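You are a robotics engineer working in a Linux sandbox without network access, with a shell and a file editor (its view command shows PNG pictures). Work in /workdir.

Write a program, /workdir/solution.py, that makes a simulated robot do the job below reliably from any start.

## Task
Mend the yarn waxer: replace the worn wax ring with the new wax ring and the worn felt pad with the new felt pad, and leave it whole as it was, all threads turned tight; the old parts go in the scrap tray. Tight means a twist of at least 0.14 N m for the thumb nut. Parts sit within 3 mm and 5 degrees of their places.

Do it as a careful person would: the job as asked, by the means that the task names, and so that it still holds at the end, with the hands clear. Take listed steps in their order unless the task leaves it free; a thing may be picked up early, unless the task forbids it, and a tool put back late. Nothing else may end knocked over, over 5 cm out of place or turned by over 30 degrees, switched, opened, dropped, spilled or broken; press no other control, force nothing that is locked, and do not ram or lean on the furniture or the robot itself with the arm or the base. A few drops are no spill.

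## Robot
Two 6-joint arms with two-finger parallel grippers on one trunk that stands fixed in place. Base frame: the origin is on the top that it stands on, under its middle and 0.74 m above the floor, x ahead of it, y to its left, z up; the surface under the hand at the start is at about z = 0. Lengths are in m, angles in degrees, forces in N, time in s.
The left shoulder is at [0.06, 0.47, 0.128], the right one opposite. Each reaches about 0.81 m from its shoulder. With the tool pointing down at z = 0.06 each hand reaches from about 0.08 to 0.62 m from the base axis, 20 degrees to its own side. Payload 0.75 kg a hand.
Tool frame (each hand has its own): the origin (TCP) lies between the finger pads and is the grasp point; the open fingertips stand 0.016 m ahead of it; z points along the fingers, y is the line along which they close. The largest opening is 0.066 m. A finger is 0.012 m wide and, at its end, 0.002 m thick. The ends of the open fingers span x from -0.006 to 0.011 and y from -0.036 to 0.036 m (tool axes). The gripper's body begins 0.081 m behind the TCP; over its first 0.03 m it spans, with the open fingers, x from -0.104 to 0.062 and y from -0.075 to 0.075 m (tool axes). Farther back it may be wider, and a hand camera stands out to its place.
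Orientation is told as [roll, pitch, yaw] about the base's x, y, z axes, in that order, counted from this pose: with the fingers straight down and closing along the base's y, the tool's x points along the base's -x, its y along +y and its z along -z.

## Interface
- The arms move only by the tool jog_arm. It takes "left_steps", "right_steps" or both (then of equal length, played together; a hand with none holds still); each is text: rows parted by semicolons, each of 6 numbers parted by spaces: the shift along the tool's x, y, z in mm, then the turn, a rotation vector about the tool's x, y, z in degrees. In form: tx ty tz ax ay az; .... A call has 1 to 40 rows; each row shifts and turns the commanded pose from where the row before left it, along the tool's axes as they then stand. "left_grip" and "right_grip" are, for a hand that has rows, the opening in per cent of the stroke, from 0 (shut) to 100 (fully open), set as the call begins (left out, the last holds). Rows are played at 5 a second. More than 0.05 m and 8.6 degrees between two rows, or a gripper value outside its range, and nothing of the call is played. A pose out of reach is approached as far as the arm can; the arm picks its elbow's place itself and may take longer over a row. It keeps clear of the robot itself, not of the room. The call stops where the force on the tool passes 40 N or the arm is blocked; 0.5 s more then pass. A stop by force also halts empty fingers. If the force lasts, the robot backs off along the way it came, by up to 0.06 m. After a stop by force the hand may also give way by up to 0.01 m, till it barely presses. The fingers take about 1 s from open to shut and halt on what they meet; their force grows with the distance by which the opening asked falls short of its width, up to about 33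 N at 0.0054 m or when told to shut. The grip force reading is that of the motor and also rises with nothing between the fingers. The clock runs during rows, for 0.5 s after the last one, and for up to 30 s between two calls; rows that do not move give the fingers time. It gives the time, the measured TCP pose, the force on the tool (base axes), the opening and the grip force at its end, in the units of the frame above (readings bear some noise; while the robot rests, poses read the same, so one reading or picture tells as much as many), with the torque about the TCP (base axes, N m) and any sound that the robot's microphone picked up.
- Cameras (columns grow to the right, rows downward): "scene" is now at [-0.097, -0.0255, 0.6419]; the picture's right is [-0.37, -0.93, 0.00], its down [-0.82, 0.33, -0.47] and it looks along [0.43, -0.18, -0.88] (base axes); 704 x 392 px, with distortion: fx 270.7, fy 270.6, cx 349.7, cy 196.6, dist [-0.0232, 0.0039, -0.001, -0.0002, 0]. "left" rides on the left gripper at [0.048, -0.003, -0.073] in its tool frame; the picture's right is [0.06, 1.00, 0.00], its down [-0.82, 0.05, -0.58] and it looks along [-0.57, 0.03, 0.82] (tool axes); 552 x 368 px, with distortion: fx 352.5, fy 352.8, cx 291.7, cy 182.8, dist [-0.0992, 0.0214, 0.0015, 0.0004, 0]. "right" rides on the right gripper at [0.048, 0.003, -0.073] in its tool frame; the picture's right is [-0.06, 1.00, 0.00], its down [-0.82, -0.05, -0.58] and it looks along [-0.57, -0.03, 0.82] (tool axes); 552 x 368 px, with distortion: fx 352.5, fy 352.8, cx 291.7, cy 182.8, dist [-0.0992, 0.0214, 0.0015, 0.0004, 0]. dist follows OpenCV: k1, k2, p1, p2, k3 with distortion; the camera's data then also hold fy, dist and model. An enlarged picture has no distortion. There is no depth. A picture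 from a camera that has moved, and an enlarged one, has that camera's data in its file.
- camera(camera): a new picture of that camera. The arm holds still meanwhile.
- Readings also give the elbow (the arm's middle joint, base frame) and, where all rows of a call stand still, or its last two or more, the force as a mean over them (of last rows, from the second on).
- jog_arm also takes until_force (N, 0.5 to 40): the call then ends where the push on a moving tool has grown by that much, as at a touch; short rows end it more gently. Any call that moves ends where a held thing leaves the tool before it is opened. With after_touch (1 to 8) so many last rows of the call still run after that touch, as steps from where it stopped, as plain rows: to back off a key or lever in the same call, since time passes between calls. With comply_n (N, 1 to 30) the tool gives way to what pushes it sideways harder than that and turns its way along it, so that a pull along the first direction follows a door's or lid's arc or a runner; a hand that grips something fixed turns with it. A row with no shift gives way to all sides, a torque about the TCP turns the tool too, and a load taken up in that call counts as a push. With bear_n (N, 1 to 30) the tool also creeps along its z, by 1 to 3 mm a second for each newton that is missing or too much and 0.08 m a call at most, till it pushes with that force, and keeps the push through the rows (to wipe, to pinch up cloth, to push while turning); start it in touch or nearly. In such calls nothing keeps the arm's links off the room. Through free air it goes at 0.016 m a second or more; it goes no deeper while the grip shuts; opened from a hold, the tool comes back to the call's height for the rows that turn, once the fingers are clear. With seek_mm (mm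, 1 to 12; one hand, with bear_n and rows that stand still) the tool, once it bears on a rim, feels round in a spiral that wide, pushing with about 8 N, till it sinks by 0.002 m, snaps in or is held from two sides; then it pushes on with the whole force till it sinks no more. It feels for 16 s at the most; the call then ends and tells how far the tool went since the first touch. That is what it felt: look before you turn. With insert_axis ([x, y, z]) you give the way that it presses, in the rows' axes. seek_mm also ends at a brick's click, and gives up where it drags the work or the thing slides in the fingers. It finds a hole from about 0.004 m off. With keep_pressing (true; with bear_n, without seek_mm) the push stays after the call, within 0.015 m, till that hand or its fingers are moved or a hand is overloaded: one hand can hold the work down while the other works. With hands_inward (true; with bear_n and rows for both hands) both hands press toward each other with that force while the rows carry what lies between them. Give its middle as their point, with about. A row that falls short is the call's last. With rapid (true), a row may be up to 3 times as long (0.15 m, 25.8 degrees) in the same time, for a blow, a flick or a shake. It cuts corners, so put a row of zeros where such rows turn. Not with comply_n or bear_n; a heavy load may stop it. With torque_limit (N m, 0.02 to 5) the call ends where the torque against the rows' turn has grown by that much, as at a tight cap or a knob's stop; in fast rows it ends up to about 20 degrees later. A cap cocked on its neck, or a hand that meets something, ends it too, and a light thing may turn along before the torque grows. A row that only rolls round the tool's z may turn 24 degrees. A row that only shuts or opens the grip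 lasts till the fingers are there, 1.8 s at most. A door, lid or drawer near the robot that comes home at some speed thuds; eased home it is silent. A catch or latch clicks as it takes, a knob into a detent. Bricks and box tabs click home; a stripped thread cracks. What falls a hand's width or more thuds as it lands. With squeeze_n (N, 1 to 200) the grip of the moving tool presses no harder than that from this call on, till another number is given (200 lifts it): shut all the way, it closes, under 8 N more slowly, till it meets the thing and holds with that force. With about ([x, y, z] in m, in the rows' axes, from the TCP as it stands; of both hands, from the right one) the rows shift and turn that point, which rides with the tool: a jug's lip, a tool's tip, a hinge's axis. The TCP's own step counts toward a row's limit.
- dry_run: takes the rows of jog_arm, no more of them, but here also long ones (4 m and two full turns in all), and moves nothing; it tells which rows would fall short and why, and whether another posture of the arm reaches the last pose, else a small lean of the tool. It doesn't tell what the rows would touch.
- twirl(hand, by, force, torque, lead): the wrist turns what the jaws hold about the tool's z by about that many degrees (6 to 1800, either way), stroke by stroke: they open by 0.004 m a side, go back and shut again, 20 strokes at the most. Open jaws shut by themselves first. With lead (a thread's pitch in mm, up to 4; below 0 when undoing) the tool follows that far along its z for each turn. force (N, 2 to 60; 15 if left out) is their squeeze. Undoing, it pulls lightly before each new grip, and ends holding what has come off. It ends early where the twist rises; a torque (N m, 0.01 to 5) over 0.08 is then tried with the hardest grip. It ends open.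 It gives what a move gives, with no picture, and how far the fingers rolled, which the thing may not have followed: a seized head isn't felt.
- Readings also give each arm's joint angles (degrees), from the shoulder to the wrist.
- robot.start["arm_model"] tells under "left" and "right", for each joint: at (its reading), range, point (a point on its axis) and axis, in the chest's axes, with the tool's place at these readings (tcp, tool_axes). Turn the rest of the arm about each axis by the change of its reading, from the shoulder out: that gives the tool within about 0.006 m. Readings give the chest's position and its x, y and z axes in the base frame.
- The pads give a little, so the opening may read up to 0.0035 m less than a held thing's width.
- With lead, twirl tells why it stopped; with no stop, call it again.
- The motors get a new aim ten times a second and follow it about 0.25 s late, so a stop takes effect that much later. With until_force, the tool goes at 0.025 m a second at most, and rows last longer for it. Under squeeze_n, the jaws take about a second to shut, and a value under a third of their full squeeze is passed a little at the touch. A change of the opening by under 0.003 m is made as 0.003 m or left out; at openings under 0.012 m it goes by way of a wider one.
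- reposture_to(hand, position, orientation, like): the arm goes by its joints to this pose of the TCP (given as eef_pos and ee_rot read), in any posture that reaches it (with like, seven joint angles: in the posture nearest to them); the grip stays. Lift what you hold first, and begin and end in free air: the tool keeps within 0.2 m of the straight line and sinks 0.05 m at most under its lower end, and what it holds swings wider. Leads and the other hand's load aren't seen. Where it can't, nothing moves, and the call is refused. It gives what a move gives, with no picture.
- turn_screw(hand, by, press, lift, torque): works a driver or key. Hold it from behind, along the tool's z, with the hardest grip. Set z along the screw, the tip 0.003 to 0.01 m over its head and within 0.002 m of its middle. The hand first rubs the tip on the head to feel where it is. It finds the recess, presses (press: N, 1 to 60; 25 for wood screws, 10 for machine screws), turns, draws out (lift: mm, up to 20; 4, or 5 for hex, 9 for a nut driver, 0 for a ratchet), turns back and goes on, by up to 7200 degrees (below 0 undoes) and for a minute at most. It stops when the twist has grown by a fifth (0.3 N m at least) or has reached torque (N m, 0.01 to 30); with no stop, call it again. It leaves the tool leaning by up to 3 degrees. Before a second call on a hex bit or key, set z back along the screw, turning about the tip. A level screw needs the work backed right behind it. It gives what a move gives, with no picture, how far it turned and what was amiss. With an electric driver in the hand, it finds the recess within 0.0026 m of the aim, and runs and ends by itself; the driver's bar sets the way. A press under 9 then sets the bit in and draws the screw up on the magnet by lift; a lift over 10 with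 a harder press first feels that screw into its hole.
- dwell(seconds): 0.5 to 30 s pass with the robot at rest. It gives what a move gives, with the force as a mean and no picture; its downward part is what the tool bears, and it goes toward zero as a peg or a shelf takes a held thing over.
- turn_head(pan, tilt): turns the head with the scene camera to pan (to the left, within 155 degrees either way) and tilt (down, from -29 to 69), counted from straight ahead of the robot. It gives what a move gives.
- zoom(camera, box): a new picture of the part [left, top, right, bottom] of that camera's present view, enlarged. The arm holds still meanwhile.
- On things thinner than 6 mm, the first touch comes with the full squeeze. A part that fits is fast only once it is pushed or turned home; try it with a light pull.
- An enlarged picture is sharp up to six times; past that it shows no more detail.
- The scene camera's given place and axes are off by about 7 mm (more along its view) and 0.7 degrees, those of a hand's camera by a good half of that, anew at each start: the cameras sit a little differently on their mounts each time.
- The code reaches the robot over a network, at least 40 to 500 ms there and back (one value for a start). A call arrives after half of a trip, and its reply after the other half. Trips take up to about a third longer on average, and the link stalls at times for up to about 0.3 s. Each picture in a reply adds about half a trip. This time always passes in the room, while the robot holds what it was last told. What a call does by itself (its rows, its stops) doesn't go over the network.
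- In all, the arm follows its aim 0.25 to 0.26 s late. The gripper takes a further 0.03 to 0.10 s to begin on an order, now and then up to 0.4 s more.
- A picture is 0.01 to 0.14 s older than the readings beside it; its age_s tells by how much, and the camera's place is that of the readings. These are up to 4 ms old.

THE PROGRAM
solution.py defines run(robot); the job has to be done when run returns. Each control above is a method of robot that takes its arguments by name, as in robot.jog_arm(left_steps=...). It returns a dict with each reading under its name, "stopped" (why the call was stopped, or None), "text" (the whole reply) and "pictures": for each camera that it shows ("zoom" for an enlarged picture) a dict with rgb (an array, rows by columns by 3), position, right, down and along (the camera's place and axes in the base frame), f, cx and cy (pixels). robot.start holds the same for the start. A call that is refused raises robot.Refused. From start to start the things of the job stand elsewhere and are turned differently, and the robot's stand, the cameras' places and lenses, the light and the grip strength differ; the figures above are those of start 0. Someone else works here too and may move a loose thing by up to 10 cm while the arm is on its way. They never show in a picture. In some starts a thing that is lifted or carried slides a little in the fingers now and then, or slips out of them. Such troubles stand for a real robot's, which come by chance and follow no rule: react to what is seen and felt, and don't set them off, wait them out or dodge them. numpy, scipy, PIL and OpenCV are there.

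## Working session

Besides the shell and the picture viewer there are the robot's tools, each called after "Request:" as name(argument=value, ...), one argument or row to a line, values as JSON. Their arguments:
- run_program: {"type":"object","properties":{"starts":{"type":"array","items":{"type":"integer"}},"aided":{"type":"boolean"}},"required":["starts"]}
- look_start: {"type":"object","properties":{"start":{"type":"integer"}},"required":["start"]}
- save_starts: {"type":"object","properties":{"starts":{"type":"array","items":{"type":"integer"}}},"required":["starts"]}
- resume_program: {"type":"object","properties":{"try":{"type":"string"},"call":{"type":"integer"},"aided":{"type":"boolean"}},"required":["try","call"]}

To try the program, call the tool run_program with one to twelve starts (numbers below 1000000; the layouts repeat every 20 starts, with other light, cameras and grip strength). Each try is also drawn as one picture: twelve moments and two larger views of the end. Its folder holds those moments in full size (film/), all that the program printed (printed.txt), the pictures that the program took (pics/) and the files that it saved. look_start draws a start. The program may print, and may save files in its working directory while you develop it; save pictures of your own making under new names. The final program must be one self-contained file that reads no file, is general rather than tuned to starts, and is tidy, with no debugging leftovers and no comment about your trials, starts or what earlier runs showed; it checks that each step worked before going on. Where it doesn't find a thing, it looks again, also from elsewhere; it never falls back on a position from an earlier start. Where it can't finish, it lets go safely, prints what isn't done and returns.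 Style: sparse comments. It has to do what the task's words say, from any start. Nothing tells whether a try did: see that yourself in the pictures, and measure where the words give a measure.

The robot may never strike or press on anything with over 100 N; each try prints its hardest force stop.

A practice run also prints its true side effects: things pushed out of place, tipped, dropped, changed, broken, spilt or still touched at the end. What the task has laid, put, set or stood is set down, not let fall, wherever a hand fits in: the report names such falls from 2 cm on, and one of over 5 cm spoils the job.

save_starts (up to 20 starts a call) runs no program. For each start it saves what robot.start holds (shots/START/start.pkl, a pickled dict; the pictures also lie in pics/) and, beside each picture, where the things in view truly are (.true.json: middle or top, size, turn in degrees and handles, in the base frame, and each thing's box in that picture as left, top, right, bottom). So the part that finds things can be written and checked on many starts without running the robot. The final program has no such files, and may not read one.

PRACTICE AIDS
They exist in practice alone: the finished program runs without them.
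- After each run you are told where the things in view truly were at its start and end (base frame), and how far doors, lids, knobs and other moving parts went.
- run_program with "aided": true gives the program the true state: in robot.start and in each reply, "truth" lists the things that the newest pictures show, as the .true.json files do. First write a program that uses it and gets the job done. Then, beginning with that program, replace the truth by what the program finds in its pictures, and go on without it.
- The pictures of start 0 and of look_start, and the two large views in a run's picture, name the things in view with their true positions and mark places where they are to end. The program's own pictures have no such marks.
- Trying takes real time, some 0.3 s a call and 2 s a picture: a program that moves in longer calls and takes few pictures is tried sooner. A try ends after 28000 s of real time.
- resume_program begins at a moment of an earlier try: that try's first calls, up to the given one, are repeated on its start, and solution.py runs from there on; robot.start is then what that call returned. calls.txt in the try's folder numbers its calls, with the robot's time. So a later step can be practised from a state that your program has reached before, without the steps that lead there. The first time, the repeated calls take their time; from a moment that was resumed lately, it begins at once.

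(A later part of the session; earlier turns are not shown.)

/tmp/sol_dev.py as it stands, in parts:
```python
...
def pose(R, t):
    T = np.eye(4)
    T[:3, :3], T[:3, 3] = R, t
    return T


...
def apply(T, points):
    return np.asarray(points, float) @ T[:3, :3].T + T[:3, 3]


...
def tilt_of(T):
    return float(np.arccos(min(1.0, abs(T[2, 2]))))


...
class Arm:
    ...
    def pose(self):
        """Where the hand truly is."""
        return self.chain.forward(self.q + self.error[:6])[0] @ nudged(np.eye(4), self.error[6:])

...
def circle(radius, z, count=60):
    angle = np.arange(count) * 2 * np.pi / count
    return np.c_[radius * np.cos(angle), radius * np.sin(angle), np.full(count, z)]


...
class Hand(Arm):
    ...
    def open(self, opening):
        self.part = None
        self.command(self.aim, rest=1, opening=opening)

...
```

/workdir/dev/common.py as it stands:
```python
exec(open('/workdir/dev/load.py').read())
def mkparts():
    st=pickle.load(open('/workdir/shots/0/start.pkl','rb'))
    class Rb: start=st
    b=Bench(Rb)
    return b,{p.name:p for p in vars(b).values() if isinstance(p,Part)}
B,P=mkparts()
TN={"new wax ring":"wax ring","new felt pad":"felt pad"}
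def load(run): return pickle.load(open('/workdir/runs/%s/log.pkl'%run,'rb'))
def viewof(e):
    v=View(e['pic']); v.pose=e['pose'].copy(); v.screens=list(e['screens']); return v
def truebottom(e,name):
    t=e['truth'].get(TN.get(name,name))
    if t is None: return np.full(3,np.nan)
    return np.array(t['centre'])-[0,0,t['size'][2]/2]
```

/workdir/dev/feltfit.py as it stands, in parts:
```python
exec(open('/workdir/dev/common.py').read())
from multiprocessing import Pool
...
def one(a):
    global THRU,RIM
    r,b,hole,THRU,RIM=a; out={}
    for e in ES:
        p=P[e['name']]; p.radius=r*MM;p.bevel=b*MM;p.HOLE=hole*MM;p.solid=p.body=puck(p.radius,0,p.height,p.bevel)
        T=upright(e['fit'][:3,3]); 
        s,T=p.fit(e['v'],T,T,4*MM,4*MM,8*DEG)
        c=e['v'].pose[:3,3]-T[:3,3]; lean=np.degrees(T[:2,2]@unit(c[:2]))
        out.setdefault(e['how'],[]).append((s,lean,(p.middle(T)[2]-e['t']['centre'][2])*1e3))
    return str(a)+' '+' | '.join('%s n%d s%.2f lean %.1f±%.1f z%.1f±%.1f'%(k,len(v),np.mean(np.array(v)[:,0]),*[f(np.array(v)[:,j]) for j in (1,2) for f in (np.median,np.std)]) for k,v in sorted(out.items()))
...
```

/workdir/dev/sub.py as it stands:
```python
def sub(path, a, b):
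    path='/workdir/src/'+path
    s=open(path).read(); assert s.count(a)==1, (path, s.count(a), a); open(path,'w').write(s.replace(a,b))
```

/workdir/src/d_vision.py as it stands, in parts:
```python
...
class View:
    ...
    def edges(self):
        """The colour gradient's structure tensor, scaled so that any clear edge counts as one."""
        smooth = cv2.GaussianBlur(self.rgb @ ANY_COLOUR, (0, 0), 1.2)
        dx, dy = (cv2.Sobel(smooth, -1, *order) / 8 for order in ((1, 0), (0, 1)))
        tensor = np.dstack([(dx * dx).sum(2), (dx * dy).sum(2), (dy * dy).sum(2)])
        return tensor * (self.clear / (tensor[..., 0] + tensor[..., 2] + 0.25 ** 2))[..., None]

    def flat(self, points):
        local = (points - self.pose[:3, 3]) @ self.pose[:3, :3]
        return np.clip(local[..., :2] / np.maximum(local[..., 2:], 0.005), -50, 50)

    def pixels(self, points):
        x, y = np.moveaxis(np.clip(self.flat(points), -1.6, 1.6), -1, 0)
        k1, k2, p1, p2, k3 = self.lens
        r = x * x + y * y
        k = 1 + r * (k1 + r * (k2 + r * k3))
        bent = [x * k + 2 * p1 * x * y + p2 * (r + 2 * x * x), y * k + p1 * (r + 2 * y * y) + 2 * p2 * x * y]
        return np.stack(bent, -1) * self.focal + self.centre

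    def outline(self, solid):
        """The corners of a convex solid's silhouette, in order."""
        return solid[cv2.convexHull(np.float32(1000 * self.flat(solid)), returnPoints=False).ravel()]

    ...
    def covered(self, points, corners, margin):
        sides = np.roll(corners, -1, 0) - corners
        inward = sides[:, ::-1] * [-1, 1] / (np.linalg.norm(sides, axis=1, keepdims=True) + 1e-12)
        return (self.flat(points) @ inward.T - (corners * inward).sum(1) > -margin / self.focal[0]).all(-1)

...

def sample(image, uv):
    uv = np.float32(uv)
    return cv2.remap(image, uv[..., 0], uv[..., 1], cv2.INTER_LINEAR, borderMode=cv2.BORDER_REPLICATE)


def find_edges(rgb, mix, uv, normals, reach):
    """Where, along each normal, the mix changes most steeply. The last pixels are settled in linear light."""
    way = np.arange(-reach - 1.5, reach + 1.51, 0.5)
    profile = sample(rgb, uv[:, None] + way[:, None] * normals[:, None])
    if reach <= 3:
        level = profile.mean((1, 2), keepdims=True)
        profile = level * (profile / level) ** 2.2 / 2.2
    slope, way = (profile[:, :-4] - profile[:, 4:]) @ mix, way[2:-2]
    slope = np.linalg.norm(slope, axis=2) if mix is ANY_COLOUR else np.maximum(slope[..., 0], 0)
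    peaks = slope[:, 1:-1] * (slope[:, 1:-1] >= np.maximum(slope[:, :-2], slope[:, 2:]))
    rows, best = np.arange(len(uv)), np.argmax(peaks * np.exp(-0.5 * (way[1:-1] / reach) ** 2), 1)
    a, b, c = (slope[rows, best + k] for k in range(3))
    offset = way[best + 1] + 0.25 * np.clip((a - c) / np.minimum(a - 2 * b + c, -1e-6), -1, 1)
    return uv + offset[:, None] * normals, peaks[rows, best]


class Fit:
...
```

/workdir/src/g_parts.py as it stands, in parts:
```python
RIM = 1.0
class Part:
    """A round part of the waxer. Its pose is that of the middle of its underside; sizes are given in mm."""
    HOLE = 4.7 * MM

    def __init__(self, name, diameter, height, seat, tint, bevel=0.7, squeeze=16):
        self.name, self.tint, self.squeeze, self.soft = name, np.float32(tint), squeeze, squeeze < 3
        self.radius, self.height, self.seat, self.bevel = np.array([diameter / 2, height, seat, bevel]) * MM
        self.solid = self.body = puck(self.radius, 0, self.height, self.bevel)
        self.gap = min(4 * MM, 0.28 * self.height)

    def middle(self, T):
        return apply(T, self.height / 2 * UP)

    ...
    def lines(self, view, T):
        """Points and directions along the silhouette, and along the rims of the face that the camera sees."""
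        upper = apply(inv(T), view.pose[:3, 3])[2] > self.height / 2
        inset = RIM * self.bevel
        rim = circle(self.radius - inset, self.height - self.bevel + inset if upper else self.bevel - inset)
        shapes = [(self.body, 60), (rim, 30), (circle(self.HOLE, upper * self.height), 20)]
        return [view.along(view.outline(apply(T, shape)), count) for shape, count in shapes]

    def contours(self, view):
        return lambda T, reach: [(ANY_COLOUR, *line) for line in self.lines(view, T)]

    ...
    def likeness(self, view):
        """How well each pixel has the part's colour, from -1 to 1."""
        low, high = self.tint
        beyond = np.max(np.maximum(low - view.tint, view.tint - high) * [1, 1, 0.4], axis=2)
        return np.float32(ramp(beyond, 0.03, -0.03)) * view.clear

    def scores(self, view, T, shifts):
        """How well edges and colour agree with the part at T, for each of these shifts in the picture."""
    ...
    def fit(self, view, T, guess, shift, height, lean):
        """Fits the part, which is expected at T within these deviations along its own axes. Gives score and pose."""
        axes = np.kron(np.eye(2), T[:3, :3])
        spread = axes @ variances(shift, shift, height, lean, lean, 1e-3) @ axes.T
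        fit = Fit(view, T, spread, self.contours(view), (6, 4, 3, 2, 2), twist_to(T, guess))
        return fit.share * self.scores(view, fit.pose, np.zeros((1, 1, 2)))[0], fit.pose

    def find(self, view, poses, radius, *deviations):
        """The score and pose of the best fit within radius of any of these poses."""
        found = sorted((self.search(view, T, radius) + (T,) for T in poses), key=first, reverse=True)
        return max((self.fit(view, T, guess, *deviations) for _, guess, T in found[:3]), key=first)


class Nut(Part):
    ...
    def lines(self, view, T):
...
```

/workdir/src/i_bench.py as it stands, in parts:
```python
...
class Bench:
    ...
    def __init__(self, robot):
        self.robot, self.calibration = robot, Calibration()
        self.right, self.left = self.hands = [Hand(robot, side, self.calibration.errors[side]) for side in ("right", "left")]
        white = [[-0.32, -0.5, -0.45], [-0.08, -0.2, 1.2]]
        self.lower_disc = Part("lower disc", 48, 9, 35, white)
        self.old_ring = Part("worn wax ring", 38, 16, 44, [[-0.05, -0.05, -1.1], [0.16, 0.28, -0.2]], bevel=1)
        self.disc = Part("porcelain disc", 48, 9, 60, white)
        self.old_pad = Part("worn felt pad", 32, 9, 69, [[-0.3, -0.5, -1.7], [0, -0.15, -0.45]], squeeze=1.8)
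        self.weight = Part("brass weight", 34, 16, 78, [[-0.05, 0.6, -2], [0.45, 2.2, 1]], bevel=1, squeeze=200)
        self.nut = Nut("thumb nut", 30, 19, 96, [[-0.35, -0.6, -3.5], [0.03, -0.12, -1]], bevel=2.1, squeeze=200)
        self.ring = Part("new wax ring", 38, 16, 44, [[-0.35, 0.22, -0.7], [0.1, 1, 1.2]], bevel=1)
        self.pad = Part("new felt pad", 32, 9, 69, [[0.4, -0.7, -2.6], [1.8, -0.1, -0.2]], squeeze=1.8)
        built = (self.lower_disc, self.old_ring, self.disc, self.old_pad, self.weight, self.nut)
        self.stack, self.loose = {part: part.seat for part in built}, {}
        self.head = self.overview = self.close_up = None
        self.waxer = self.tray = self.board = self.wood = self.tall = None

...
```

```bash
cd /workdir && python3 - <<'P'
s=open('dev/feltfit.py').read()
s=s.replace("r,b,hole,THRU,RIM=a","r,b,hole,THRU,RIM,h=a").replace("p.radius=r*MM;","p.radius=r*MM;p.height=h*MM;")
open('dev/feltfit.py','w').write(s)
P
OMP_NUM_THREADS=1 python3 dev/feltfit.py felt "list(product([16,16.2],[0.6,1.0],[4.3,4.45],[1],[0.5],[7.5,8,8.5]))"
```

```text
27
(16, 0.6, 4.3, 1, 0.5, 7.5) measure n11 s1.04 lean 2.9±0.6 z-0.3±1.0 | measure_hold n16 s0.79 lean 3.2±1.1 z-0.3±1.1
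(16, 0.6, 4.3, 1, 0.5, 8) measure n11 s1.03 lean 3.8±0.7 z-0.8±1.0 | measure_hold n16 s0.83 lean 3.4±1.0 z-0.8±1.1
(16, 0.6, 4.3, 1, 0.5, 8.5) measure n11 s1.03 lean 4.6±0.8 z-1.3±1.0 | measure_hold n16 s0.85 lean 4.0±0.9 z-1.4±1.1
(16, 0.6, 4.45, 1, 0.5, 7.5) measure n11 s1.04 lean 2.9±0.6 z-0.3±1.0 | measure_hold n16 s0.73 lean 3.7±1.1 z-0.3±1.0
(16, 0.6, 4.45, 1, 0.5, 8) measure n11 s1.04 lean 3.6±0.7 z-0.8±1.0 | measure_hold n16 s0.80 lean 3.7±1.0 z-0.9±1.0
(16, 0.6, 4.45, 1, 0.5, 8.5) measure n11 s1.05 lean 4.1±0.8 z-1.3±1.0 | measure_hold n16 s0.83 lean 4.0±1.0 z-1.5±1.1
(16, 1.0, 4.3, 1, 0.5, 7.5) measure n11 s1.00 lean 3.6±0.6 z0.5±1.0 | measure_hold n16 s0.74 lean 4.1±1.3 z0.5±1.1
(16, 1.0, 4.3, 1, 0.5, 8) measure n11 s1.01 lean 4.2±0.6 z0.0±1.0 | measure_hold n16 s0.81 lean 4.0±1.2 z0.1±1.1
(16, 1.0, 4.3, 1, 0.5, 8.5) measure n11 s1.00 lean 5.0±0.7 z-0.6±1.0 | measure_hold n16 s0.84 lean 4.4±1.0 z-0.6±1.1
(16, 1.0, 4.45, 1, 0.5, 7.5) measure n11 s1.01 lean 3.6±0.7 z0.4±1.0 | measure_hold n16 s0.69 lean 4.7±1.1 z0.3±1.1
(16, 1.0, 4.45, 1, 0.5, 8) measure n11 s1.02 lean 4.2±0.8 z-0.1±1.0 | measure_hold n16 s0.74 lean 4.5±1.1 z-0.1±1.1
(16, 1.0, 4.45, 1, 0.5, 8.5) measure n11 s1.01 lean 4.6±0.8 z-0.6±1.0 | measure_hold n16 s0.79 lean 4.7±1.0 z-0.6±1.1
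(16.2, 0.6, 4.3, 1, 0.5, 7.5) measure n11 s1.02 lean 2.8±0.6 z-1.5±0.9 | measure_hold n16 s0.79 lean 2.9±1.1 z-1.2±1.1
(16.2, 0.6, 4.3, 1, 0.5, 8) measure n11 s1.03 lean 3.5±0.6 z-2.0±0.9 | measure_hold n16 s0.82 lean 3.2±0.9 z-1.7±1.1
(16.2, 0.6, 4.3, 1, 0.5, 8.5) measure n11 s1.01 lean 4.2±0.7 z-2.6±1.0 | measure_hold n16 s0.84 lean 3.8±0.9 z-2.4±1.1
(16.2, 0.6, 4.45, 1, 0.5, 7.5) measure n11 s1.04 lean 2.8±0.6 z-1.5±1.0 | measure_hold n16 s0.74 lean 3.3±1.3 z-1.2±1.1
(16.2, 0.6, 4.45, 1, 0.5, 8) measure n11 s1.05 lean 3.5±0.7 z-2.0±1.0 | measure_hold n16 s0.81 lean 3.4±1.1 z-1.7±1.0
(16.2, 0.6, 4.45, 1, 0.5, 8.5) measure n11 s1.05 lean 4.1±0.7 z-2.5±1.0 | measure_hold n16 s0.84 lean 3.7±1.0 z-2.4±1.0
(16.2, 1.0, 4.3, 1, 0.5, 7.5) measure n11 s1.00 lean 3.4±0.5 z-0.7±0.9 | measure_hold n16 s0.75 lean 3.8±1.3 z-0.4±1.1
(16.2, 1.0, 4.3, 1, 0.5, 8) measure n11 s1.00 lean 4.1±0.6 z-1.2±0.9 | measure_hold n16 s0.81 lean 3.8±1.1 z-0.9±1.1
(16.2, 1.0, 4.3, 1, 0.5, 8.5) measure n11 s1.00 lean 4.9±0.7 z-1.7±0.9 | measure_hold n16 s0.83 lean 4.3±1.0 z-1.5±1.1
(16.2, 1.0, 4.45, 1, 0.5, 7.5) measure n11 s1.00 lean 3.5±0.7 z-0.8±1.0 | measure_hold n16 s0.71 lean 4.4±1.2 z-0.5±1.1
(16.2, 1.0, 4.45, 1, 0.5, 8) measure n11 s1.02 lean 4.0±0.7 z-1.3±1.0 | measure_hold n16 s0.76 lean 4.1±1.2 z-1.0±1.1
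(16.2, 1.0, 4.45, 1, 0.5, 8.5) measure n11 s1.01 lean 4.7±0.8 z-1.8±1.0 | measure_hold n16 s0.81 lean 4.4±1.1 z-1.6±1.1
```

```bash
cd /workdir && OMP_NUM_THREADS=1 python3 dev/feltfit.py felt "list(product([15.9,16],[0.8,1.1],[4.3],[1],[0,-0.5,-1],[9]))"; for k in wax disc brass; do echo $k; done; OMP_NUM_THREADS=1 python3 dev/feltfit.py wax "list(product([19],[1],[4.3,4.7,5],[0,1],[0.5,1],[16]))";OMP_NUM_THREADS=1 python3 dev/feltfit.py disc "list(product([24],[0.7,1.2],[4.3,4.7],[0,1],[0.5,1],[9]))"; OMP_NUM_THREADS=1 python3 dev/feltfit.py brass "list(product([17],[1],[4.3,4.7,5],[0,1],[0.5,1],[16]))"
```

```text
27
(15.9, 0.8, 4.3, 1, 0, 9) measure n11 s1.02 lean 3.5±0.9 z-1.0±1.0 | measure_hold n16 s0.81 lean 4.0±1.5 z-1.5±1.1
(15.9, 0.8, 4.3, 1, -0.5, 9) measure n11 s0.93 lean 4.0±1.4 z-1.6±1.1 | measure_hold n16 s0.74 lean 4.5±1.3 z-1.6±1.0
(15.9, 0.8, 4.3, 1, -1, 9) measure n11 s0.86 lean 3.9±1.3 z-1.6±2.0 | measure_hold n16 s0.73 lean 4.8±1.3 z-1.6±1.0
(15.9, 1.1, 4.3, 1, 0, 9) measure n11 s1.00 lean 4.4±1.1 z-0.6±1.1 | measure_hold n16 s0.78 lean 4.4±1.7 z-1.0±1.1
(15.9, 1.1, 4.3, 1, -0.5, 9) measure n11 s0.88 lean 4.1±1.4 z-1.1±1.6 | measure_hold n16 s0.72 lean 5.5±1.5 z-1.0±1.3
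(15.9, 1.1, 4.3, 1, -1, 9) measure n11 s0.82 lean 4.0±2.5 z-1.1±2.0 | measure_hold n16 s0.71 lean 5.5±1.2 z-1.1±1.0
(16, 0.8, 4.3, 1, 0, 9) measure n11 s1.01 lean 3.6±0.8 z-1.6±1.0 | measure_hold n16 s0.80 lean 4.1±1.5 z-2.0±1.1
(16, 0.8, 4.3, 1, -0.5, 9) measure n11 s0.94 lean 3.7±1.7 z-1.9±1.1 | measure_hold n16 s0.75 lean 4.5±1.4 z-2.1±1.0
(16, 0.8, 4.3, 1, -1, 9) measure n11 s0.86 lean 4.2±1.4 z-2.2±1.9 | measure_hold n16 s0.73 lean 4.6±1.4 z-2.0±1.0
(16, 1.1, 4.3, 1, 0, 9) measure n11 s1.00 lean 4.5±1.1 z-1.3±1.1 | measure_hold n16 s0.77 lean 4.2±1.6 z-1.5±1.1
(16, 1.1, 4.3, 1, -0.5, 9) measure n11 s0.88 lean 4.1±1.4 z-1.7±1.6 | measure_hold n16 s0.74 lean 5.3±1.2 z-1.5±1.0
(16, 1.1, 4.3, 1, -1, 9) measure n11 s0.82 lean 4.0±2.5 z-1.5±2.0 | measure_hold n16 s0.72 lean 5.2±1.3 z-1.5±1.0
wax
disc
brass
38
(19, 1, 4.3, 0, 0.5, 16) measure n11 s1.13 lean 2.7±0.2 z-0.1±0.9 | measure_hold n27 s0.77 lean 2.3±2.0 z0.3±0.8
(19, 1, 4.3, 0, 1, 16) measure n11 s0.96 lean 2.3±1.2 z-0.1±0.8 | measure_hold n27 s0.72 lean 0.4±1.1 z0.2±0.7
(19, 1, 4.3, 1, 0.5, 16) measure n11 s1.07 lean 2.8±0.2 z-0.1±0.9 | measure_hold n27 s0.77 lean 2.3±2.0 z0.3±0.8
(19, 1, 4.3, 1, 1, 16) measure n11 s0.91 lean 3.2±1.0 z-0.1±0.8 | measure_hold n27 s0.72 lean 0.4±1.1 z0.2±0.7
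(19, 1, 4.7, 0, 0.5, 16) measure n11 s1.09 lean 2.4±0.6 z-0.1±1.0 | measure_hold n27 s0.71 lean -0.2±1.9 z0.2±0.8
(19, 1, 4.7, 0, 1, 16) measure n11 s0.91 lean 4.4±2.0 z-0.2±0.9 | measure_hold n27 s0.68 lean 0.1±0.6 z0.2±0.7
(19, 1, 4.7, 1, 0.5, 16) measure n11 s1.03 lean 2.5±0.5 z-0.1±1.0 | measure_hold n27 s0.71 lean 0.1±1.9 z0.2±0.8
(19, 1, 4.7, 1, 1, 16) measure n11 s0.87 lean 4.3±2.0 z-0.2±0.8 | measure_hold n27 s0.69 lean 0.1±0.6 z0.2±0.7
(19, 1, 5, 0, 0.5, 16) measure n11 s0.98 lean 2.4±1.7 z-0.1±1.0 | measure_hold n27 s0.71 lean -1.6±1.2 z0.4±0.8
(19, 1, 5, 0, 1, 16) measure n11 s0.88 lean 4.2±2.3 z-0.1±1.0 | measure_hold n27 s0.72 lean 0.0±0.6 z0.3±0.8
(19, 1, 5, 1, 0.5, 16) measure n11 s0.93 lean 2.4±1.6 z-0.1±1.0 | measure_hold n27 s0.71 lean -1.6±1.2 z0.4±0.8
(19, 1, 5, 1, 1, 16) measure n11 s0.88 lean 0.2±2.6 z-0.1±1.0 | measure_hold n27 s0.73 lean -0.1±0.5 z0.3±0.7
30
(24, 0.7, 4.3, 0, 0.5, 9) measure n6 s1.14 lean 2.3±0.2 z-1.1±0.9 | measure_hold n24 s0.95 lean 2.2±0.4 z-1.3±39.0
(24, 0.7, 4.3, 0, 1, 9) measure n6 s0.98 lean 2.5±0.5 z-1.2±0.9 | measure_hold n24 s0.84 lean 2.2±1.0 z-1.1±39.1
(24, 0.7, 4.3, 1, 0.5, 9) measure n6 s1.06 lean 2.4±0.2 z-1.2±0.9 | measure_hold n24 s0.88 lean 2.2±0.4 z-1.3±39.0
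(24, 0.7, 4.3, 1, 1, 9) measure n6 s0.93 lean 2.8±0.6 z-1.2±0.9 | measure_hold n24 s0.79 lean 2.3±1.1 z-1.0±39.1
(24, 0.7, 4.7, 0, 0.5, 9) measure n6 s0.99 lean 1.8±0.8 z-1.0±1.0 | measure_hold n24 s0.78 lean 1.8±0.7 z-1.1±39.0
(24, 0.7, 4.7, 0, 1, 9) measure n6 s0.89 lean 3.3±2.1 z-1.2±1.3 | measure_hold n24 s0.78 lean -0.3±1.6 z-0.4±39.1
(24, 0.7, 4.7, 1, 0.5, 9) measure n6 s0.99 lean 2.0±0.9 z-1.0±1.0 | measure_hold n24 s0.79 lean 1.8±0.7 z-1.0±39.0
(24, 0.7, 4.7, 1, 1, 9) measure n6 s0.90 lean 3.4±2.1 z-1.3±1.3 | measure_hold n24 s0.79 lean -0.3±1.6 z-0.4±39.1
(24, 1.2, 4.3, 0, 0.5, 9) measure n6 s1.05 lean 3.3±0.2 z-0.7±0.9 | measure_hold n24 s0.92 lean 3.2±0.4 z-0.9±39.0
(24, 1.2, 4.3, 0, 1, 9) measure n6 s0.88 lean 2.8±0.2 z-0.7±0.9 | measure_hold n24 s0.86 lean 2.6±0.5 z-0.8±39.0
(24, 1.2, 4.3, 1, 0.5, 9) measure n6 s1.03 lean 3.6±0.2 z-0.7±0.9 | measure_hold n24 s0.88 lean 3.3±0.4 z-0.9±39.0
(24, 1.2, 4.3, 1, 1, 9) measure n6 s0.89 lean 3.1±0.3 z-0.7±0.9 | measure_hold n24 s0.84 lean 2.7±0.5 z-0.8±39.0
(24, 1.2, 4.7, 0, 0.5, 9) measure n6 s0.92 lean 2.5±1.3 z-0.4±1.1 | measure_hold n24 s0.74 lean 1.9±0.9 z-0.4±39.1
(24, 1.2, 4.7, 0, 1, 9) measure n6 s0.78 lean 1.5±0.3 z-0.5±0.9 | measure_hold n24 s0.73 lean 1.5±0.4 z-0.2±39.0
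(24, 1.2, 4.7, 1, 0.5, 9) measure n6 s0.91 lean 2.4±1.2 z-0.4±1.1 | measure_hold n24 s0.75 lean 1.8±0.9 z-0.4±39.1
(24, 1.2, 4.7, 1, 1, 9) measure n6 s0.79 lean 1.4±0.3 z-0.5±0.9 | measure_hold n24 s0.75 lean 1.5±0.4 z-0.2±39.0
26
(17, 1, 4.3, 0, 0.5, 16) measure n6 s0.84 lean 2.2±1.7 z-0.4±0.4 | measure_hold n20 s0.72 lean -1.0±1.7 z0.5±0.4
(17, 1, 4.3, 0, 1, 16) measure n6 s0.84 lean 2.0±1.5 z0.0±0.5 | measure_hold n20 s0.74 lean 1.2±0.3 z0.5±0.4
(17, 1, 4.3, 1, 0.5, 16) measure n6 s0.88 lean 2.7±1.3 z-0.3±0.3 | measure_hold n20 s0.72 lean -1.0±1.7 z0.5±0.4
(17, 1, 4.3, 1, 1, 16) measure n6 s0.87 lean 2.8±1.3 z0.2±0.5 | measure_hold n20 s0.75 lean 1.2±0.4 z0.5±0.4
(17, 1, 4.7, 0, 0.5, 16) measure n6 s0.82 lean 0.9±1.7 z-0.4±0.4 | measure_hold n20 s0.75 lean -1.3±0.8 z0.6±0.3
(17, 1, 4.7, 0, 1, 16) measure n6 s0.76 lean 1.3±1.3 z0.0±0.4 | measure_hold n20 s0.68 lean 0.9±0.3 z0.7±0.4
(17, 1, 4.7, 1, 0.5, 16) measure n6 s0.83 lean 1.2±1.4 z-0.4±0.3 | measure_hold n20 s0.75 lean -1.3±0.8 z0.6±0.3
(17, 1, 4.7, 1, 1, 16) measure n6 s0.77 lean 1.0±0.2 z-0.1±0.4 | measure_hold n20 s0.68 lean 0.9±0.3 z0.7±0.3
(17, 1, 5, 0, 0.5, 16) measure n6 s0.81 lean 0.2±1.6 z-0.4±0.4 | measure_hold n20 s0.79 lean -1.3±0.3 z0.6±0.3
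(17, 1, 5, 0, 1, 16) measure n6 s0.86 lean 1.0±0.3 z0.4±0.1 | measure_hold n20 s0.73 lean 0.9±0.3 z0.7±0.4
(17, 1, 5, 1, 0.5, 16) measure n6 s0.82 lean -0.8±1.4 z-0.4±0.4 | measure_hold n20 s0.79 lean -1.3±0.3 z0.6±0.3
(17, 1, 5, 1, 1, 16) measure n6 s0.85 lean 0.8±0.3 z0.3±0.2 | measure_hold n20 s0.73 lean 0.8±0.4 z0.7±0.4
```

```bash
cd /workdir && python3 - <<'P'
exec(open('/workdir/dev/sub.py').read())
s=open('src/g_parts.py').read().replace("RIM = 1.0\n","")
a=s.index('        upper = apply(inv(T), view.pose[:3, 3])[2] > self.height / 2'); b=s.index('    def contours(self, view):')
s=s[:a]+'''        z = self.height * (apply(inv(T), view.pose[:3, 3])[2] > self.height / 2)
        shapes = self.body, circle(self.radius - self.bevel, z), circle(self.HOLE, z), circle(self.HOLE, self.height - z)
        outlines = [view.outline(apply(T, shape)) for shape in shapes]
        *lines, (points, directions) = map(view.along, outlines, (60, 30, 20, 24))
        through = view.covered(points, view.flat(outlines[2]), -2)
        return lines + [(points[through], directions[through])]

'''+s[b:]
s=s.replace("HOLE = 4.7 * MM","HOLE = 4.3 * MM").replace("bevel=0.7, squeeze=16","bevel=1, squeeze=16")
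open('src/g_parts.py','w').write(s)
s=open('src/i_bench.py').read()
s=s.replace(", bevel=1)",")").replace(", bevel=1, ",", ").replace('felt pad", 32,','felt pad", 31.7,').replace("squeeze=1.8","bevel=0.4, squeeze=1.8")
open('src/i_bench.py','w').write(s)
sub('d_vision.py','''        return tensor * (self.clear / (tensor[..., 0] + tensor[..., 2] + 0.25 ** 2))[..., None]''',
'''        faint = 0.25 * dimming(cv2.GaussianBlur(self.rgb.mean(2), (0, 0), 2))
        return tensor * (self.clear / (tensor[..., 0] + tensor[..., 2] + faint ** 2))[..., None]''')
sub('d_vision.py','''def sample(image, uv):''','''def dimming(level):
    """How much weaker than usual the edges are at this grey level."""
    return np.clip(level / DIM[0], DIM[1], 1)


def sample(image, uv):''')
sub('d_vision.py','''    if reach <= 3:
        level = profile.mean((1, 2), keepdims=True)
''','''    level = profile.mean((1, 2), keepdims=True)
    if reach <= 3:
''')
sub('d_vision.py','''peaks[rows, best]

''','''peaks[rows, best] / dimming(level.ravel())

''')
sub('d_vision.py','BLACK = ','DIM = 100, 1\nBLACK = ')
P
time OMP_NUM_THREADS=1 python3 dev/bench.py 034_start1,035_start0,035_start2,035_start3,035_start13,035_start6,035_start12 "DIM=100,1" "DIM=100,0.4" "DIM=140,0.3"
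```

```text
brass weight    find_on_spindle 1 n 6 s0.95/0.86 t 1.4/ 1.7 z-0.4±0.2 | s0.80/0.77 t 0.5/ 1.5 z-0.2±0.2 | s0.80/0.77 t 0.5/ 1.5 z-0.2±0.2 | s0.80/0.77 t 0.6/ 1.5 z-0.2±0.2
brass weight    identify        0 n 7 s0.93/0.65 t 1.1/ 1.3 z-1.8±2.4 | s0.78/0.58 t 1.0/ 1.6 z-0.6±1.4 | s0.77/0.58 t 1.0/ 1.5 z-0.6±1.4 | s0.77/0.58 t 1.0/ 1.5 z-0.7±1.4
brass weight    measure         0 n 6 s0.83/0.80 t 1.5/ 2.0 z-0.8±0.4 | s0.87/0.76 t 1.2/ 1.4 z 0.0±0.3 | s0.87/0.76 t 1.2/ 1.4 z-0.0±0.3 | s0.87/0.76 t 1.2/ 1.4 z-0.0±0.3
brass weight    measure_hold    0 n28 s0.69/0.40 t 1.2/ 2.8 z 0.4±0.8 | s0.77/0.67 t 0.8/ 1.5 z 0.4±0.4 | s0.77/0.51 t 0.8/ 1.5 z 0.4±0.5 | s0.77/0.47 t 0.8/ 1.5 z 0.4±0.8
brass weight    measure_hold    1 n28 s0.71/0.58 t 1.6/ 3.2 z 0.4±0.3 | s0.77/0.67 t 0.9/ 3.8 z 0.4±0.3 | s0.77/0.69 t 0.9/ 3.8 z 0.4±0.3 | s0.78/0.69 t 0.9/ 3.8 z 0.4±0.3
new felt pad    find_on_spindle 1 n 6 s0.93/0.88 t 1.5/ 1.9 z-0.1±0.3 | s0.76/0.69 t 1.9/ 2.5 z 0.2±0.2 | s0.77/0.70 t 1.9/ 2.6 z 0.3±0.2 | s0.77/0.71 t 1.8/ 2.5 z 0.3±0.3
new felt pad    identify        0 n18 s1.05/0.62 t 0.6/39.5 z-3.3±2.2 | s0.94/0.53 t 1.2/39.1 z 0.3±2.6 | s0.94/0.54 t 1.2/39.0 z 0.8±2.5 | s0.94/0.53 t 1.2/39.2 z 0.7±2.5
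new felt pad    measure         0 n12 s1.00/0.92 t 1.3/ 4.3 z-1.5±1.3 | s0.95/0.81 t 1.8/ 5.9 z-0.7±1.2 | s0.95/0.80 t 1.8/ 6.0 z-0.7±1.2 | s0.95/0.80 t 1.8/ 6.0 z-0.7±1.2
new felt pad    measure_hold    0 n30 s0.79/0.49 t 2.9/15.3 z-1.8±1.5 | s0.90/0.51 t 3.7/15.2 z-1.5±1.3 | s0.90/0.51 t 3.7/15.2 z-1.5±1.3 | s0.90/0.53 t 3.7/15.2 z-1.5±1.3
new felt pad    measure_hold    1 n30 s0.83/0.67 t 5.5/17.0 z-2.4±2.4 | s0.90/0.60 t 4.5/10.1 z-1.6±1.9 | s0.91/0.60 t 4.5/10.5 z-1.7±2.1 | s0.91/0.62 t 4.7/10.7 z-1.7±2.0
new wax ring    identify        0 n19 s1.13/0.42 t 0.7/35.6 z-1.8±2.2 | s0.88/0.28 t 0.5/35.7 z-1.3±1.6 | s0.88/0.32 t 0.5/35.7 z-1.2±1.5 | s0.88/0.32 t 0.5/35.5 z-1.1±1.5
new wax ring    measure         0 n12 s1.13/0.75 t 1.1/ 2.2 z-0.5±1.1 | s0.93/0.75 t 0.8/ 1.1 z-0.3±1.1 | s0.93/0.75 t 0.8/ 1.2 z-0.3±1.2 | s0.94/0.77 t 0.8/ 1.2 z-0.3±1.1
new wax ring    measure_hold    0 n25 s0.82/0.50 t 1.5/ 3.1 z-0.2±1.0 | s0.77/0.54 t 0.6/ 3.0 z 0.1±0.9 | s0.77/0.56 t 0.6/ 3.0 z 0.1±0.9 | s0.79/0.58 t 0.6/ 3.0 z 0.1±0.9
new wax ring    measure_hold    1 n25 s0.82/0.48 t 1.9/ 3.3 z-0.2±1.0 | s0.80/0.54 t 0.5/ 4.6 z 0.1±0.9 | s0.81/0.56 t 0.5/ 4.6 z 0.1±0.9 | s0.81/0.58 t 0.6/ 4.6 z 0.1±1.0
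porcelain disc  find_on_spindle 1 n 6 s0.87/0.85 t 0.3/ 0.5 z-1.3±0.3 | s0.60/0.58 t 0.7/ 0.9 z-0.8±0.3 | s0.60/0.58 t 0.7/ 0.9 z-0.8±0.3 | s0.60/0.58 t 0.6/ 0.9 z-0.8±0.3
porcelain disc  identify        0 n 6 s1.05/1.00 t 0.6/ 0.7 z-1.5±1.0 | s0.90/0.83 t 1.0/ 1.1 z-0.9±1.0 | s0.90/0.82 t 0.9/ 1.1 z-0.9±0.9 | s0.90/0.82 t 0.9/ 1.1 z-0.9±0.9
porcelain disc  measure         0 n 6 s1.02/0.97 t 0.5/ 1.2 z-1.0±0.9 | s0.88/0.83 t 1.4/ 1.9 z-0.6±0.9 | s0.88/0.83 t 1.4/ 1.9 z-0.6±0.9 | s0.88/0.83 t 1.4/ 1.9 z-0.6±0.9
porcelain disc  measure_hold    0 n24 s0.81/0.70 t 0.5/ 1.1 z-0.7±39.0 | s0.83/0.66 t 1.1/ 2.9 z-0.5±39.0 | s0.83/0.66 t 1.1/ 2.9 z-0.5±39.0 | s0.83/0.66 t 1.1/ 2.9 z-0.5±39.0
porcelain disc  measure_hold    1 n24 s0.82/0.74 t 0.9/ 4.6 z-1.1±39.1 | s0.83/0.72 t 1.7/ 3.5 z-0.7±39.0 | s0.83/0.72 t 1.7/ 3.5 z-0.8±39.0 | s0.84/0.72 t 1.7/ 3.5 z-0.8±39.0
thumb nut       find_on_spindle 0 n 5 s0.69/0.62 t 2.5/ 3.1 z 1.2±0.3 | s0.62/0.57 t 0.6/ 0.8 z 0.4±0.2 | s0.66/0.64 t 0.6/ 0.8 z 0.5±0.3 | s0.66/0.66 t 0.6/ 0.9 z 0.4±0.2
thumb nut       identify        0 n10 s0.65/0.41 t 0.2/89.8 z 2.6±1.6 | s0.46/0.30 t 0.3/89.9 z 0.4±1.1 | s0.51/0.32 t 0.3/89.8 z 0.5±1.9 | s0.51/0.33 t 0.4/89.8 z 0.3±1.2
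thumb nut       measure         0 n 7 s0.69/0.61 t 0.2/ 0.3 z 1.8±0.8 | s0.53/0.49 t 0.5/ 0.5 z 0.6±0.4 | s0.59/0.56 t 0.4/ 0.6 z 0.7±0.5 | s0.60/0.57 t 0.5/ 0.7 z 0.6±0.5
thumb nut       measure_hold    0 n29 s0.57/0.26 t 0.6/27.9 z 1.5±0.8 | s0.50/0.28 t 0.6/27.8 z 0.6±0.6 | s0.55/0.33 t 0.6/27.7 z 0.6±0.6 | s0.56/0.34 t 0.6/27.5 z 0.5±0.6
thumb nut       measure_hold    1 n29 s0.59/0.48 t 3.0/28.8 z 1.4±1.4 | s0.51/0.44 t 0.7/ 1.8 z 0.4±0.6 | s0.56/0.47 t 0.6/ 1.8 z 0.5±0.6 | s0.57/0.47 t 0.7/21.9 z 0.3±1.0
worn felt pad   find_on_spindle 1 n14 s0.76/0.72 t 0.4/ 0.7 z-0.0±0.3 | s0.61/0.54 t 0.6/ 0.8 z 0.7±0.5 | s0.63/0.55 t 0.6/ 1.0 z 0.7±0.5 | s0.65/0.58 t 0.7/ 1.0 z 0.6±0.5
worn felt pad   identify        0 n13 s0.95/0.74 t 0.4/180.0 z 0.8±1.6 | s0.92/0.75 t 0.5/179.8 z 1.9±1.5 | s0.92/0.75 t 0.5/179.8 z 1.9±1.4 | s0.92/0.78 t 0.5/179.8 z 2.4±1.4
worn felt pad   measure_hold    0 n18 s0.40/0.27 t 1.1/177.6 z-0.5±1.1 | s0.49/0.34 t 2.3/176.2 z-1.0±0.8 | s0.53/0.39 t 2.5/176.2 z-1.0±0.8 | s0.54/0.41 t 2.6/176.1 z-1.1±0.8
worn felt pad   measure_hold    1 n19 s0.46/0.30 t12.9/174.3 z-3.0±2.5 | s0.56/0.46 t 6.6/174.9 z-2.1±2.2 | s0.58/0.47 t 7.6/175.0 z-2.2±2.3 | s0.60/0.49 t 7.4/174.6 z-2.0±2.3
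worn wax ring   identify        0 n11 s0.81/0.70 t 0.6/ 0.9 z 1.7±2.5 | s0.85/0.64 t 1.0/ 1.2 z 1.7±2.5 | s0.85/0.64 t 1.0/ 1.2 z 1.7±2.5 | s0.85/0.64 t 1.0/ 1.2 z 2.3±2.4
worn wax ring   measure_hold    0 n18 s0.69/0.51 t 1.8/ 3.8 z 0.2±0.8 | s0.67/0.53 t 0.7/ 3.7 z 0.3±0.9 | s0.68/0.54 t 0.4/ 3.7 z 0.3±0.9 | s0.69/0.56 t 0.4/ 3.7 z 0.3±0.9
worn wax ring   measure_hold    1 n18 s0.74/0.56 t 2.7/ 5.6 z 0.1±0.8 | s0.68/0.53 t 0.6/ 4.7 z 0.4±0.9 | s0.70/0.54 t 0.5/ 4.7 z 0.4±0.9 | s0.70/0.56 t 0.6/ 5.0 z 0.4±0.9
real	1m22.240s
user	2m40.349s
sys	0m0.642s
```

```bash
cd /workdir && sed -i 's/^DIM = 100, 1/DIM = 120, 0.35/' src/d_vision.py && python3 - <<'P'
exec(open('/workdir/dev/sub.py').read())
sub('g_parts.py',"self.contours(view), (6, 4, 3, 2, 2), twist","self.contours(view), self.REACHES, twist")
sub('g_parts.py',"    HOLE = 4.3 * MM\n","    HOLE = 4.3 * MM\n    REACHES = 6, 4, 3, 2, 2\n")
P
cat > dev/nutc.py <<'P'
exec(open('/workdir/dev/common.py').read())
p=P['thumb nut']; seen=set()
for run in sys.argv[1].split(','):
    for e in load(run):
        if e['kind']=='part' and e['name']=='thumb nut' and (run,e['n']) not in seen and e['score']>0.3 and len(e['poses'])<10:
            seen.add((run,e['n'])); v=viewof(e); out=[]
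            for re in ((6,4,3,2,2),(6,5,4,4)):
                p.REACHES=re
                s,T=p.find(v,e['poses'],e['radius'],*e['dev']); raw=p.scores(v,T,np.zeros((1,1,2)))[0]
                out.append('s%.2f share %.2f raw %.2f dz %.1f t%.1f'%(s,s/raw,raw,(T[2,3]-truebottom(e,'thumb nut')[2])*1e3,np.degrees(tilt_of(T))))
            uv=v.pixels(p.lines(v,T)[0][0]); inner=.75*uv[::2]+.25*v.pixels(p.middle(T))
            t=sample(v.tint,inner[None])[0]
            print(run[4:],e['n'],e['how'][:12],*out,'like %.2f'%sample(p.likeness(v),inner[None]).mean(),np.percentile(t,20,axis=0),np.percentile(t,80,axis=0))
P
python3 dev/nutc.py 034_start1,035_start0,035_start2,035_start3,035_start13,035_start12
```

```text
start1 97 measure_hold s0.55 share 0.68 raw 0.81 dz 0.3 t0.5 s0.74 share 0.90 raw 0.81 dz 0.1 t0.3 like 0.47 [-0.11 -0.23 -2.04] [-0.05 -0.01 -1.33]
start1 101 measure_hold s0.65 share 0.76 raw 0.86 dz -0.1 t0.3 s0.79 share 0.90 raw 0.88 dz -0.5 t0.3 like 0.49 [-0.15 -0.33 -1.68] [ 0.05 -0.12 -1.22]
start1 542 identify s0.65 share 0.84 raw 0.77 dz 0.2 t0.4 s0.67 share 0.86 raw 0.78 dz 0.5 t0.2 like -0.31 [-0.16 -0.36 -1.14] [-0.09 -0.27 -0.72]
start1 544 measure s0.78 share 0.72 raw 1.09 dz 0.6 t0.6 s0.90 share 0.82 raw 1.09 dz 0.2 t0.5 like 0.69 [-0.16 -0.38 -1.49] [-0.09 -0.34 -1.02]
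start1 550 measure_hold s0.58 share 0.67 raw 0.86 dz 0.4 t0.8 s0.80 share 0.93 raw 0.87 dz 0.1 t0.2 like 0.57 [-0.16 -0.33 -1.6 ] [-0.03 -0.19 -1.09]
start1 554 measure_hold s0.59 share 0.73 raw 0.81 dz 0.3 t0.9 s0.73 share 0.90 raw 0.81 dz 0.2 t0.2 like 0.57 [-0.12 -0.28 -1.99] [-0.08 -0.14 -1.23]
start1 677 find_on_spin s0.74 share 0.81 raw 0.92 dz 0.5 t0.6 s0.81 share 0.89 raw 0.92 dz 0.3 t0.5 like 0.26 [-0.12 -0.31 -1.6 ] [ 0.01 -0.14 -0.95]
start0 99 measure_hold s0.60 share 0.72 raw 0.83 dz 0.4 t0.1 s0.78 share 0.93 raw 0.84 dz 0.2 t1.0 like 0.59 [-0.13 -0.3  -2.22] [-0.05 -0.14 -1.34]
start0 103 measure_hold s0.57 share 0.69 raw 0.83 dz 2.0 t1.6 s0.79 share 0.93 raw 0.85 dz 1.4 t1.9 like 0.56 [-0.14 -0.35 -1.69] [-0.02 -0.25 -1.09]
start0 424 identify s0.55 share 0.84 raw 0.65 dz 1.8 t0.2 s0.59 share 0.90 raw 0.66 dz -0.4 t0.4 like -0.59 [-0.16 -0.36 -1.1 ] [-0.05 -0.29 -0.63]
start0 426 measure s0.74 share 0.74 raw 1.00 dz 1.4 t0.5 s0.87 share 0.86 raw 1.00 dz 0.8 t0.3 like 0.46 [-0.16 -0.36 -1.28] [-0.1  -0.34 -0.9 ]
start0 432 measure_hold s0.54 share 0.62 raw 0.86 dz 1.7 t0.8 s0.76 share 0.87 raw 0.87 dz 1.1 t0.4 like 0.61 [-0.12 -0.35 -1.67] [-0.04 -0.24 -1.17]
start0 437 measure_hold s0.37 share 0.57 raw 0.65 dz -0.0 t0.5 s0.43 share 0.63 raw 0.67 dz -0.5 t0.2 like 0.69 [-0.09 -0.32 -1.51] [ 0.01 -0.16 -1.15]
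start0 446 identify s0.83 share 0.76 raw 1.09 dz -0.1 t0.2 s1.04 share 0.94 raw 1.11 dz -2.6 t0.2 like 0.66 [-0.14 -0.35 -1.66] [ 0.01 -0.24 -1.33]
start0 448 measure s0.77 share 0.70 raw 1.10 dz 0.5 t0.4 s1.00 share 0.90 raw 1.11 dz -0.8 t0.3 like 0.77 [-0.16 -0.37 -1.69] [-0.08 -0.31 -1.2 ]
start0 454 measure_hold s0.60 share 0.71 raw 0.85 dz -0.6 t0.5 s0.82 share 0.96 raw 0.86 dz -1.1 t0.5 like 0.48 [-0.15 -0.35 -1.81] [-0.03 -0.2  -1.2 ]
start0 458 measure_hold s0.62 share 0.72 raw 0.86 dz 0.0 t0.7 s0.78 share 0.92 raw 0.86 dz -0.2 t0.6 like 0.67 [-0.12 -0.31 -2.03] [-0.05 -0.19 -1.21]
start0 573 find_on_spin s0.75 share 0.79 raw 0.94 dz 0.4 t0.5 s0.78 share 0.82 raw 0.95 dz 0.0 t0.4 like 0.37 [-0.12 -0.32 -1.57] [ 0.08 -0.16 -1.03]
start2 89 measure_hold s0.59 share 0.71 raw 0.82 dz 1.1 t1.0 s0.80 share 0.96 raw 0.83 dz 1.0 t0.2 like 0.53 [-0.14 -0.31 -1.92] [-0.04 -0.05 -1.3 ]
start2 93 measure_hold s0.64 share 0.74 raw 0.86 dz 1.6 t0.5 s0.79 share 0.91 raw 0.87 dz 1.3 t1.0 like 0.54 [-0.16 -0.34 -1.66] [ 0.05 -0.11 -1.17]
start2 379 identify s0.64 share 0.80 raw 0.80 dz 0.9 t0.1 s0.75 share 0.92 raw 0.81 dz -1.3 t0.3 like -0.14 [-0.14 -0.36 -1.46] [-0.03 -0.28 -0.68]
start2 381 measure s0.74 share 0.75 raw 0.99 dz 0.4 t0.5 s0.88 share 0.89 raw 1.00 dz 0.0 t0.3 like 0.36 [-0.15 -0.37 -1.28] [-0.11 -0.31 -0.88]
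start2 387 measure_hold s0.54 share 0.64 raw 0.84 dz 0.5 t0.7 s0.80 share 0.93 raw 0.86 dz 0.1 t0.1 like 0.49 [-0.16 -0.38 -1.7 ] [-0.06 -0.29 -1.03]
start2 391 measure_hold s0.63 share 0.71 raw 0.88 dz 0.6 t0.6 s0.78 share 0.89 raw 0.88 dz 0.4 t0.3 like 0.75 [-0.15 -0.37 -2.04] [-0.08 -0.21 -1.09]
start2 507 find_on_spin s0.73 share 0.75 raw 0.97 dz 0.6 t0.5 s0.81 share 0.83 raw 0.97 dz 0.2 t0.2 like 0.48 [-0.11 -0.33 -1.48] [ 0.03 -0.19 -1.01]
start3 86 measure_hold s0.65 share 0.71 raw 0.92 dz 0.6 t0.4 s0.86 share 0.93 raw 0.92 dz 0.3 t0.4 like 0.91 [-0.15 -0.33 -2.15] [-0.09 -0.27 -1.36]
start3 90 measure_hold s0.57 share 0.68 raw 0.84 dz 1.7 t0.1 s0.77 share 0.90 raw 0.86 dz 1.2 t0.3 like 0.54 [-0.17 -0.37 -1.79] [-0.04 -0.28 -1.24]
start3 380 identify s0.80 share 0.79 raw 1.02 dz 1.0 t0.5 s0.87 share 0.85 raw 1.02 dz 0.6 t0.2 like 0.46 [-0.21 -0.4  -1.59] [-0.13 -0.34 -0.85]
start3 382 measure s0.77 share 0.68 raw 1.13 dz 1.6 t0.4 s0.91 share 0.80 raw 1.14 dz 0.9 t0.3 like 0.89 [-0.21 -0.42 -1.63] [-0.15 -0.36 -1.31]
start3 388 measure_hold s0.62 share 0.67 raw 0.92 dz 1.5 t0.9 s0.80 share 0.87 raw 0.92 dz 1.3 t0.2 like 0.65 [-0.19 -0.39 -1.84] [-0.03 -0.27 -1.21]
start3 392 measure_hold s0.66 share 0.73 raw 0.90 dz 0.5 t0.9 s0.80 share 0.89 raw 0.90 dz 0.3 t0.5 like 0.86 [-0.16 -0.37 -1.93] [-0.11 -0.25 -1.21]
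start3 507 find_on_spin s0.82 share 0.76 raw 1.07 dz -0.1 t0.8 s0.88 share 0.81 raw 1.08 dz -0.4 t0.3 like 0.87 [-0.13 -0.36 -1.46] [-0.09 -0.28 -1.1 ]
start13 118 measure_hold s0.82 share 0.84 raw 0.97 dz 1.0 t3.8 s0.93 share 0.95 raw 0.98 dz 0.6 t3.3 like 0.89 [-0.18 -0.32 -1.82] [-0.06 -0.16 -1.38]
start13 122 measure_hold s0.56 share 0.68 raw 0.83 dz 0.6 t2.4 s0.86 share 0.95 raw 0.90 dz 0.5 t4.3 like 0.59 [-0.19 -0.39 -1.64] [ 0.07 -0.23 -1.31]
start13 444 identify s0.72 share 0.86 raw 0.83 dz 1.2 t0.3 s0.76 share 0.92 raw 0.83 dz -0.1 t0.2 like -0.14 [-0.2  -0.37 -1.2 ] [-0.09 -0.3  -0.76]
start13 446 measure s0.82 share 0.77 raw 1.07 dz 1.0 t0.5 s0.93 share 0.88 raw 1.07 dz 0.9 t0.4 like 0.59 [-0.2  -0.42 -1.25] [-0.15 -0.37 -0.95]
start13 452 measure_hold s0.61 share 0.73 raw 0.84 dz 1.4 t0.9 s0.78 share 0.92 raw 0.85 dz 1.2 t0.5 like 0.57 [-0.2  -0.39 -1.64] [-0.05 -0.3  -1.23]
start13 456 measure_hold s0.68 share 0.74 raw 0.92 dz 0.7 t0.6 s0.89 share 0.96 raw 0.93 dz 0.4 t0.5 like 0.91 [-0.17 -0.37 -1.99] [-0.1  -0.28 -1.27]
start13 571 find_on_spin s0.95 share 0.83 raw 1.14 dz 0.5 t0.8 s1.08 share 0.95 raw 1.14 dz 0.2 t0.3 like 0.81 [-0.14 -0.37 -1.56] [-0.1  -0.26 -1.2 ]
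start12 89 measure_hold s0.69 share 0.73 raw 0.95 dz 0.6 t1.6 s0.90 share 0.95 raw 0.95 dz 0.5 t0.8 like 0.96 [-0.19 -0.37 -1.66] [-0.11 -0.24 -1.32]
start12 93 measure_hold s0.75 share 0.78 raw 0.96 dz -0.0 t0.9 s0.89 share 0.92 raw 0.96 dz -0.3 t1.2 like 0.76 [-0.19 -0.42 -1.55] [ 0.03 -0.21 -1.31]
start12 438 identify s0.80 share 0.74 raw 1.09 dz 0.7 t0.2 s0.91 share 0.84 raw 1.08 dz -0.3 t0.2 like 0.70 [-0.19 -0.45 -1.2 ] [-0.13 -0.4  -1.04]
start12 440 measure s0.73 share 0.70 raw 1.05 dz 0.6 t0.4 s0.85 share 0.81 raw 1.04 dz 0.1 t0.4 like 0.58 [-0.22 -0.45 -1.39] [-0.17 -0.4  -0.9 ]
start12 446 measure_hold s0.66 share 0.76 raw 0.87 dz 0.5 t0.4 s0.77 share 0.87 raw 0.89 dz 0.1 t0.4 like 0.64 [-0.21 -0.42 -1.57] [-0.02 -0.26 -1.15]
start12 450 measure_hold s0.64 share 0.70 raw 0.92 dz 0.6 t0.3 s0.84 share 0.90 raw 0.93 dz 0.3 t0.7 like 0.78 [-0.18 -0.39 -1.73] [-0.12 -0.27 -1.14]
start12 485 identify s0.38 share 0.51 raw 0.75 dz -7.2 t0.1 s0.52 share 0.69 raw 0.76 dz -4.9 t0.1 like 0.19 [-0.48 -0.38 -1.68] [-0.15 -0.3  -1.13]
start12 498 identify s0.47 share 0.58 raw 0.81 dz -0.4 t0.3 s0.63 share 0.78 raw 0.81 dz -0.7 t0.1 like 0.26 [-0.44 -0.35 -1.79] [-0.15 -0.29 -1.05]
start12 511 identify s0.43 share 0.56 raw 0.77 dz -4.5 t0.1 s0.57 share 0.73 raw 0.78 dz 0.3 t0.1 like 0.12 [-0.46 -0.35 -1.71] [-0.16 -0.3  -1.11]
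start12 513 identify s0.32 share 0.43 raw 0.75 dz -26.5 t0.1 s0.48 share 0.63 raw 0.75 dz -26.3 t0.1 like 0.90 [-0.22 -0.49 -1.95] [-0.13 -0.39 -1.5 ]
start12 542 identify s0.28 share 0.62 raw 0.46 dz -6.1 t0.6 s0.34 share 0.76 raw 0.45 dz -5.2 t0.4 like -1.00 [ 0.01  0.73 -0.13] [ 0.04  0.95 -0.07]
start12 545 identify s0.43 share 0.64 raw 0.67 dz -28.7 t0.2 s0.51 share 0.78 raw 0.65 dz -28.2 t0.1 like 0.51 [-0.14 -0.4  -1.55] [-0.05 -0.21 -0.91]
start12 547 identify s0.44 share 0.56 raw 0.79 dz -11.7 t0.3 s0.67 share 0.85 raw 0.79 dz -11.4 t0.2 like -0.15 [-0.55 -0.37 -1.46] [-0.21 -0.25 -0.69]
start12 576 identify s0.44 share 0.59 raw 0.75 dz -2.8 t0.3 s0.64 share 0.83 raw 0.77 dz -3.7 t0.1 like 0.19 [-0.27 -0.35 -1.53] [-0.14 -0.28  0.2 ]
start12 609 identify s0.38 share 0.56 raw 0.68 dz 1.5 t0.3 s0.69 share 0.89 raw 0.78 dz -14.5 t0.1 like 0.49 [-0.29 -0.31 -1.67] [-0.14 -0.24 -0.9 ]
start12 621 identify s0.24 share 0.61 raw 0.39 dz -16.6 t0.5 s0.34 share 0.87 raw 0.39 dz -7.9 t0.3 like -0.54 [-0.47 -0.32 -1.24] [-0.18 -0.2   0.12]
```

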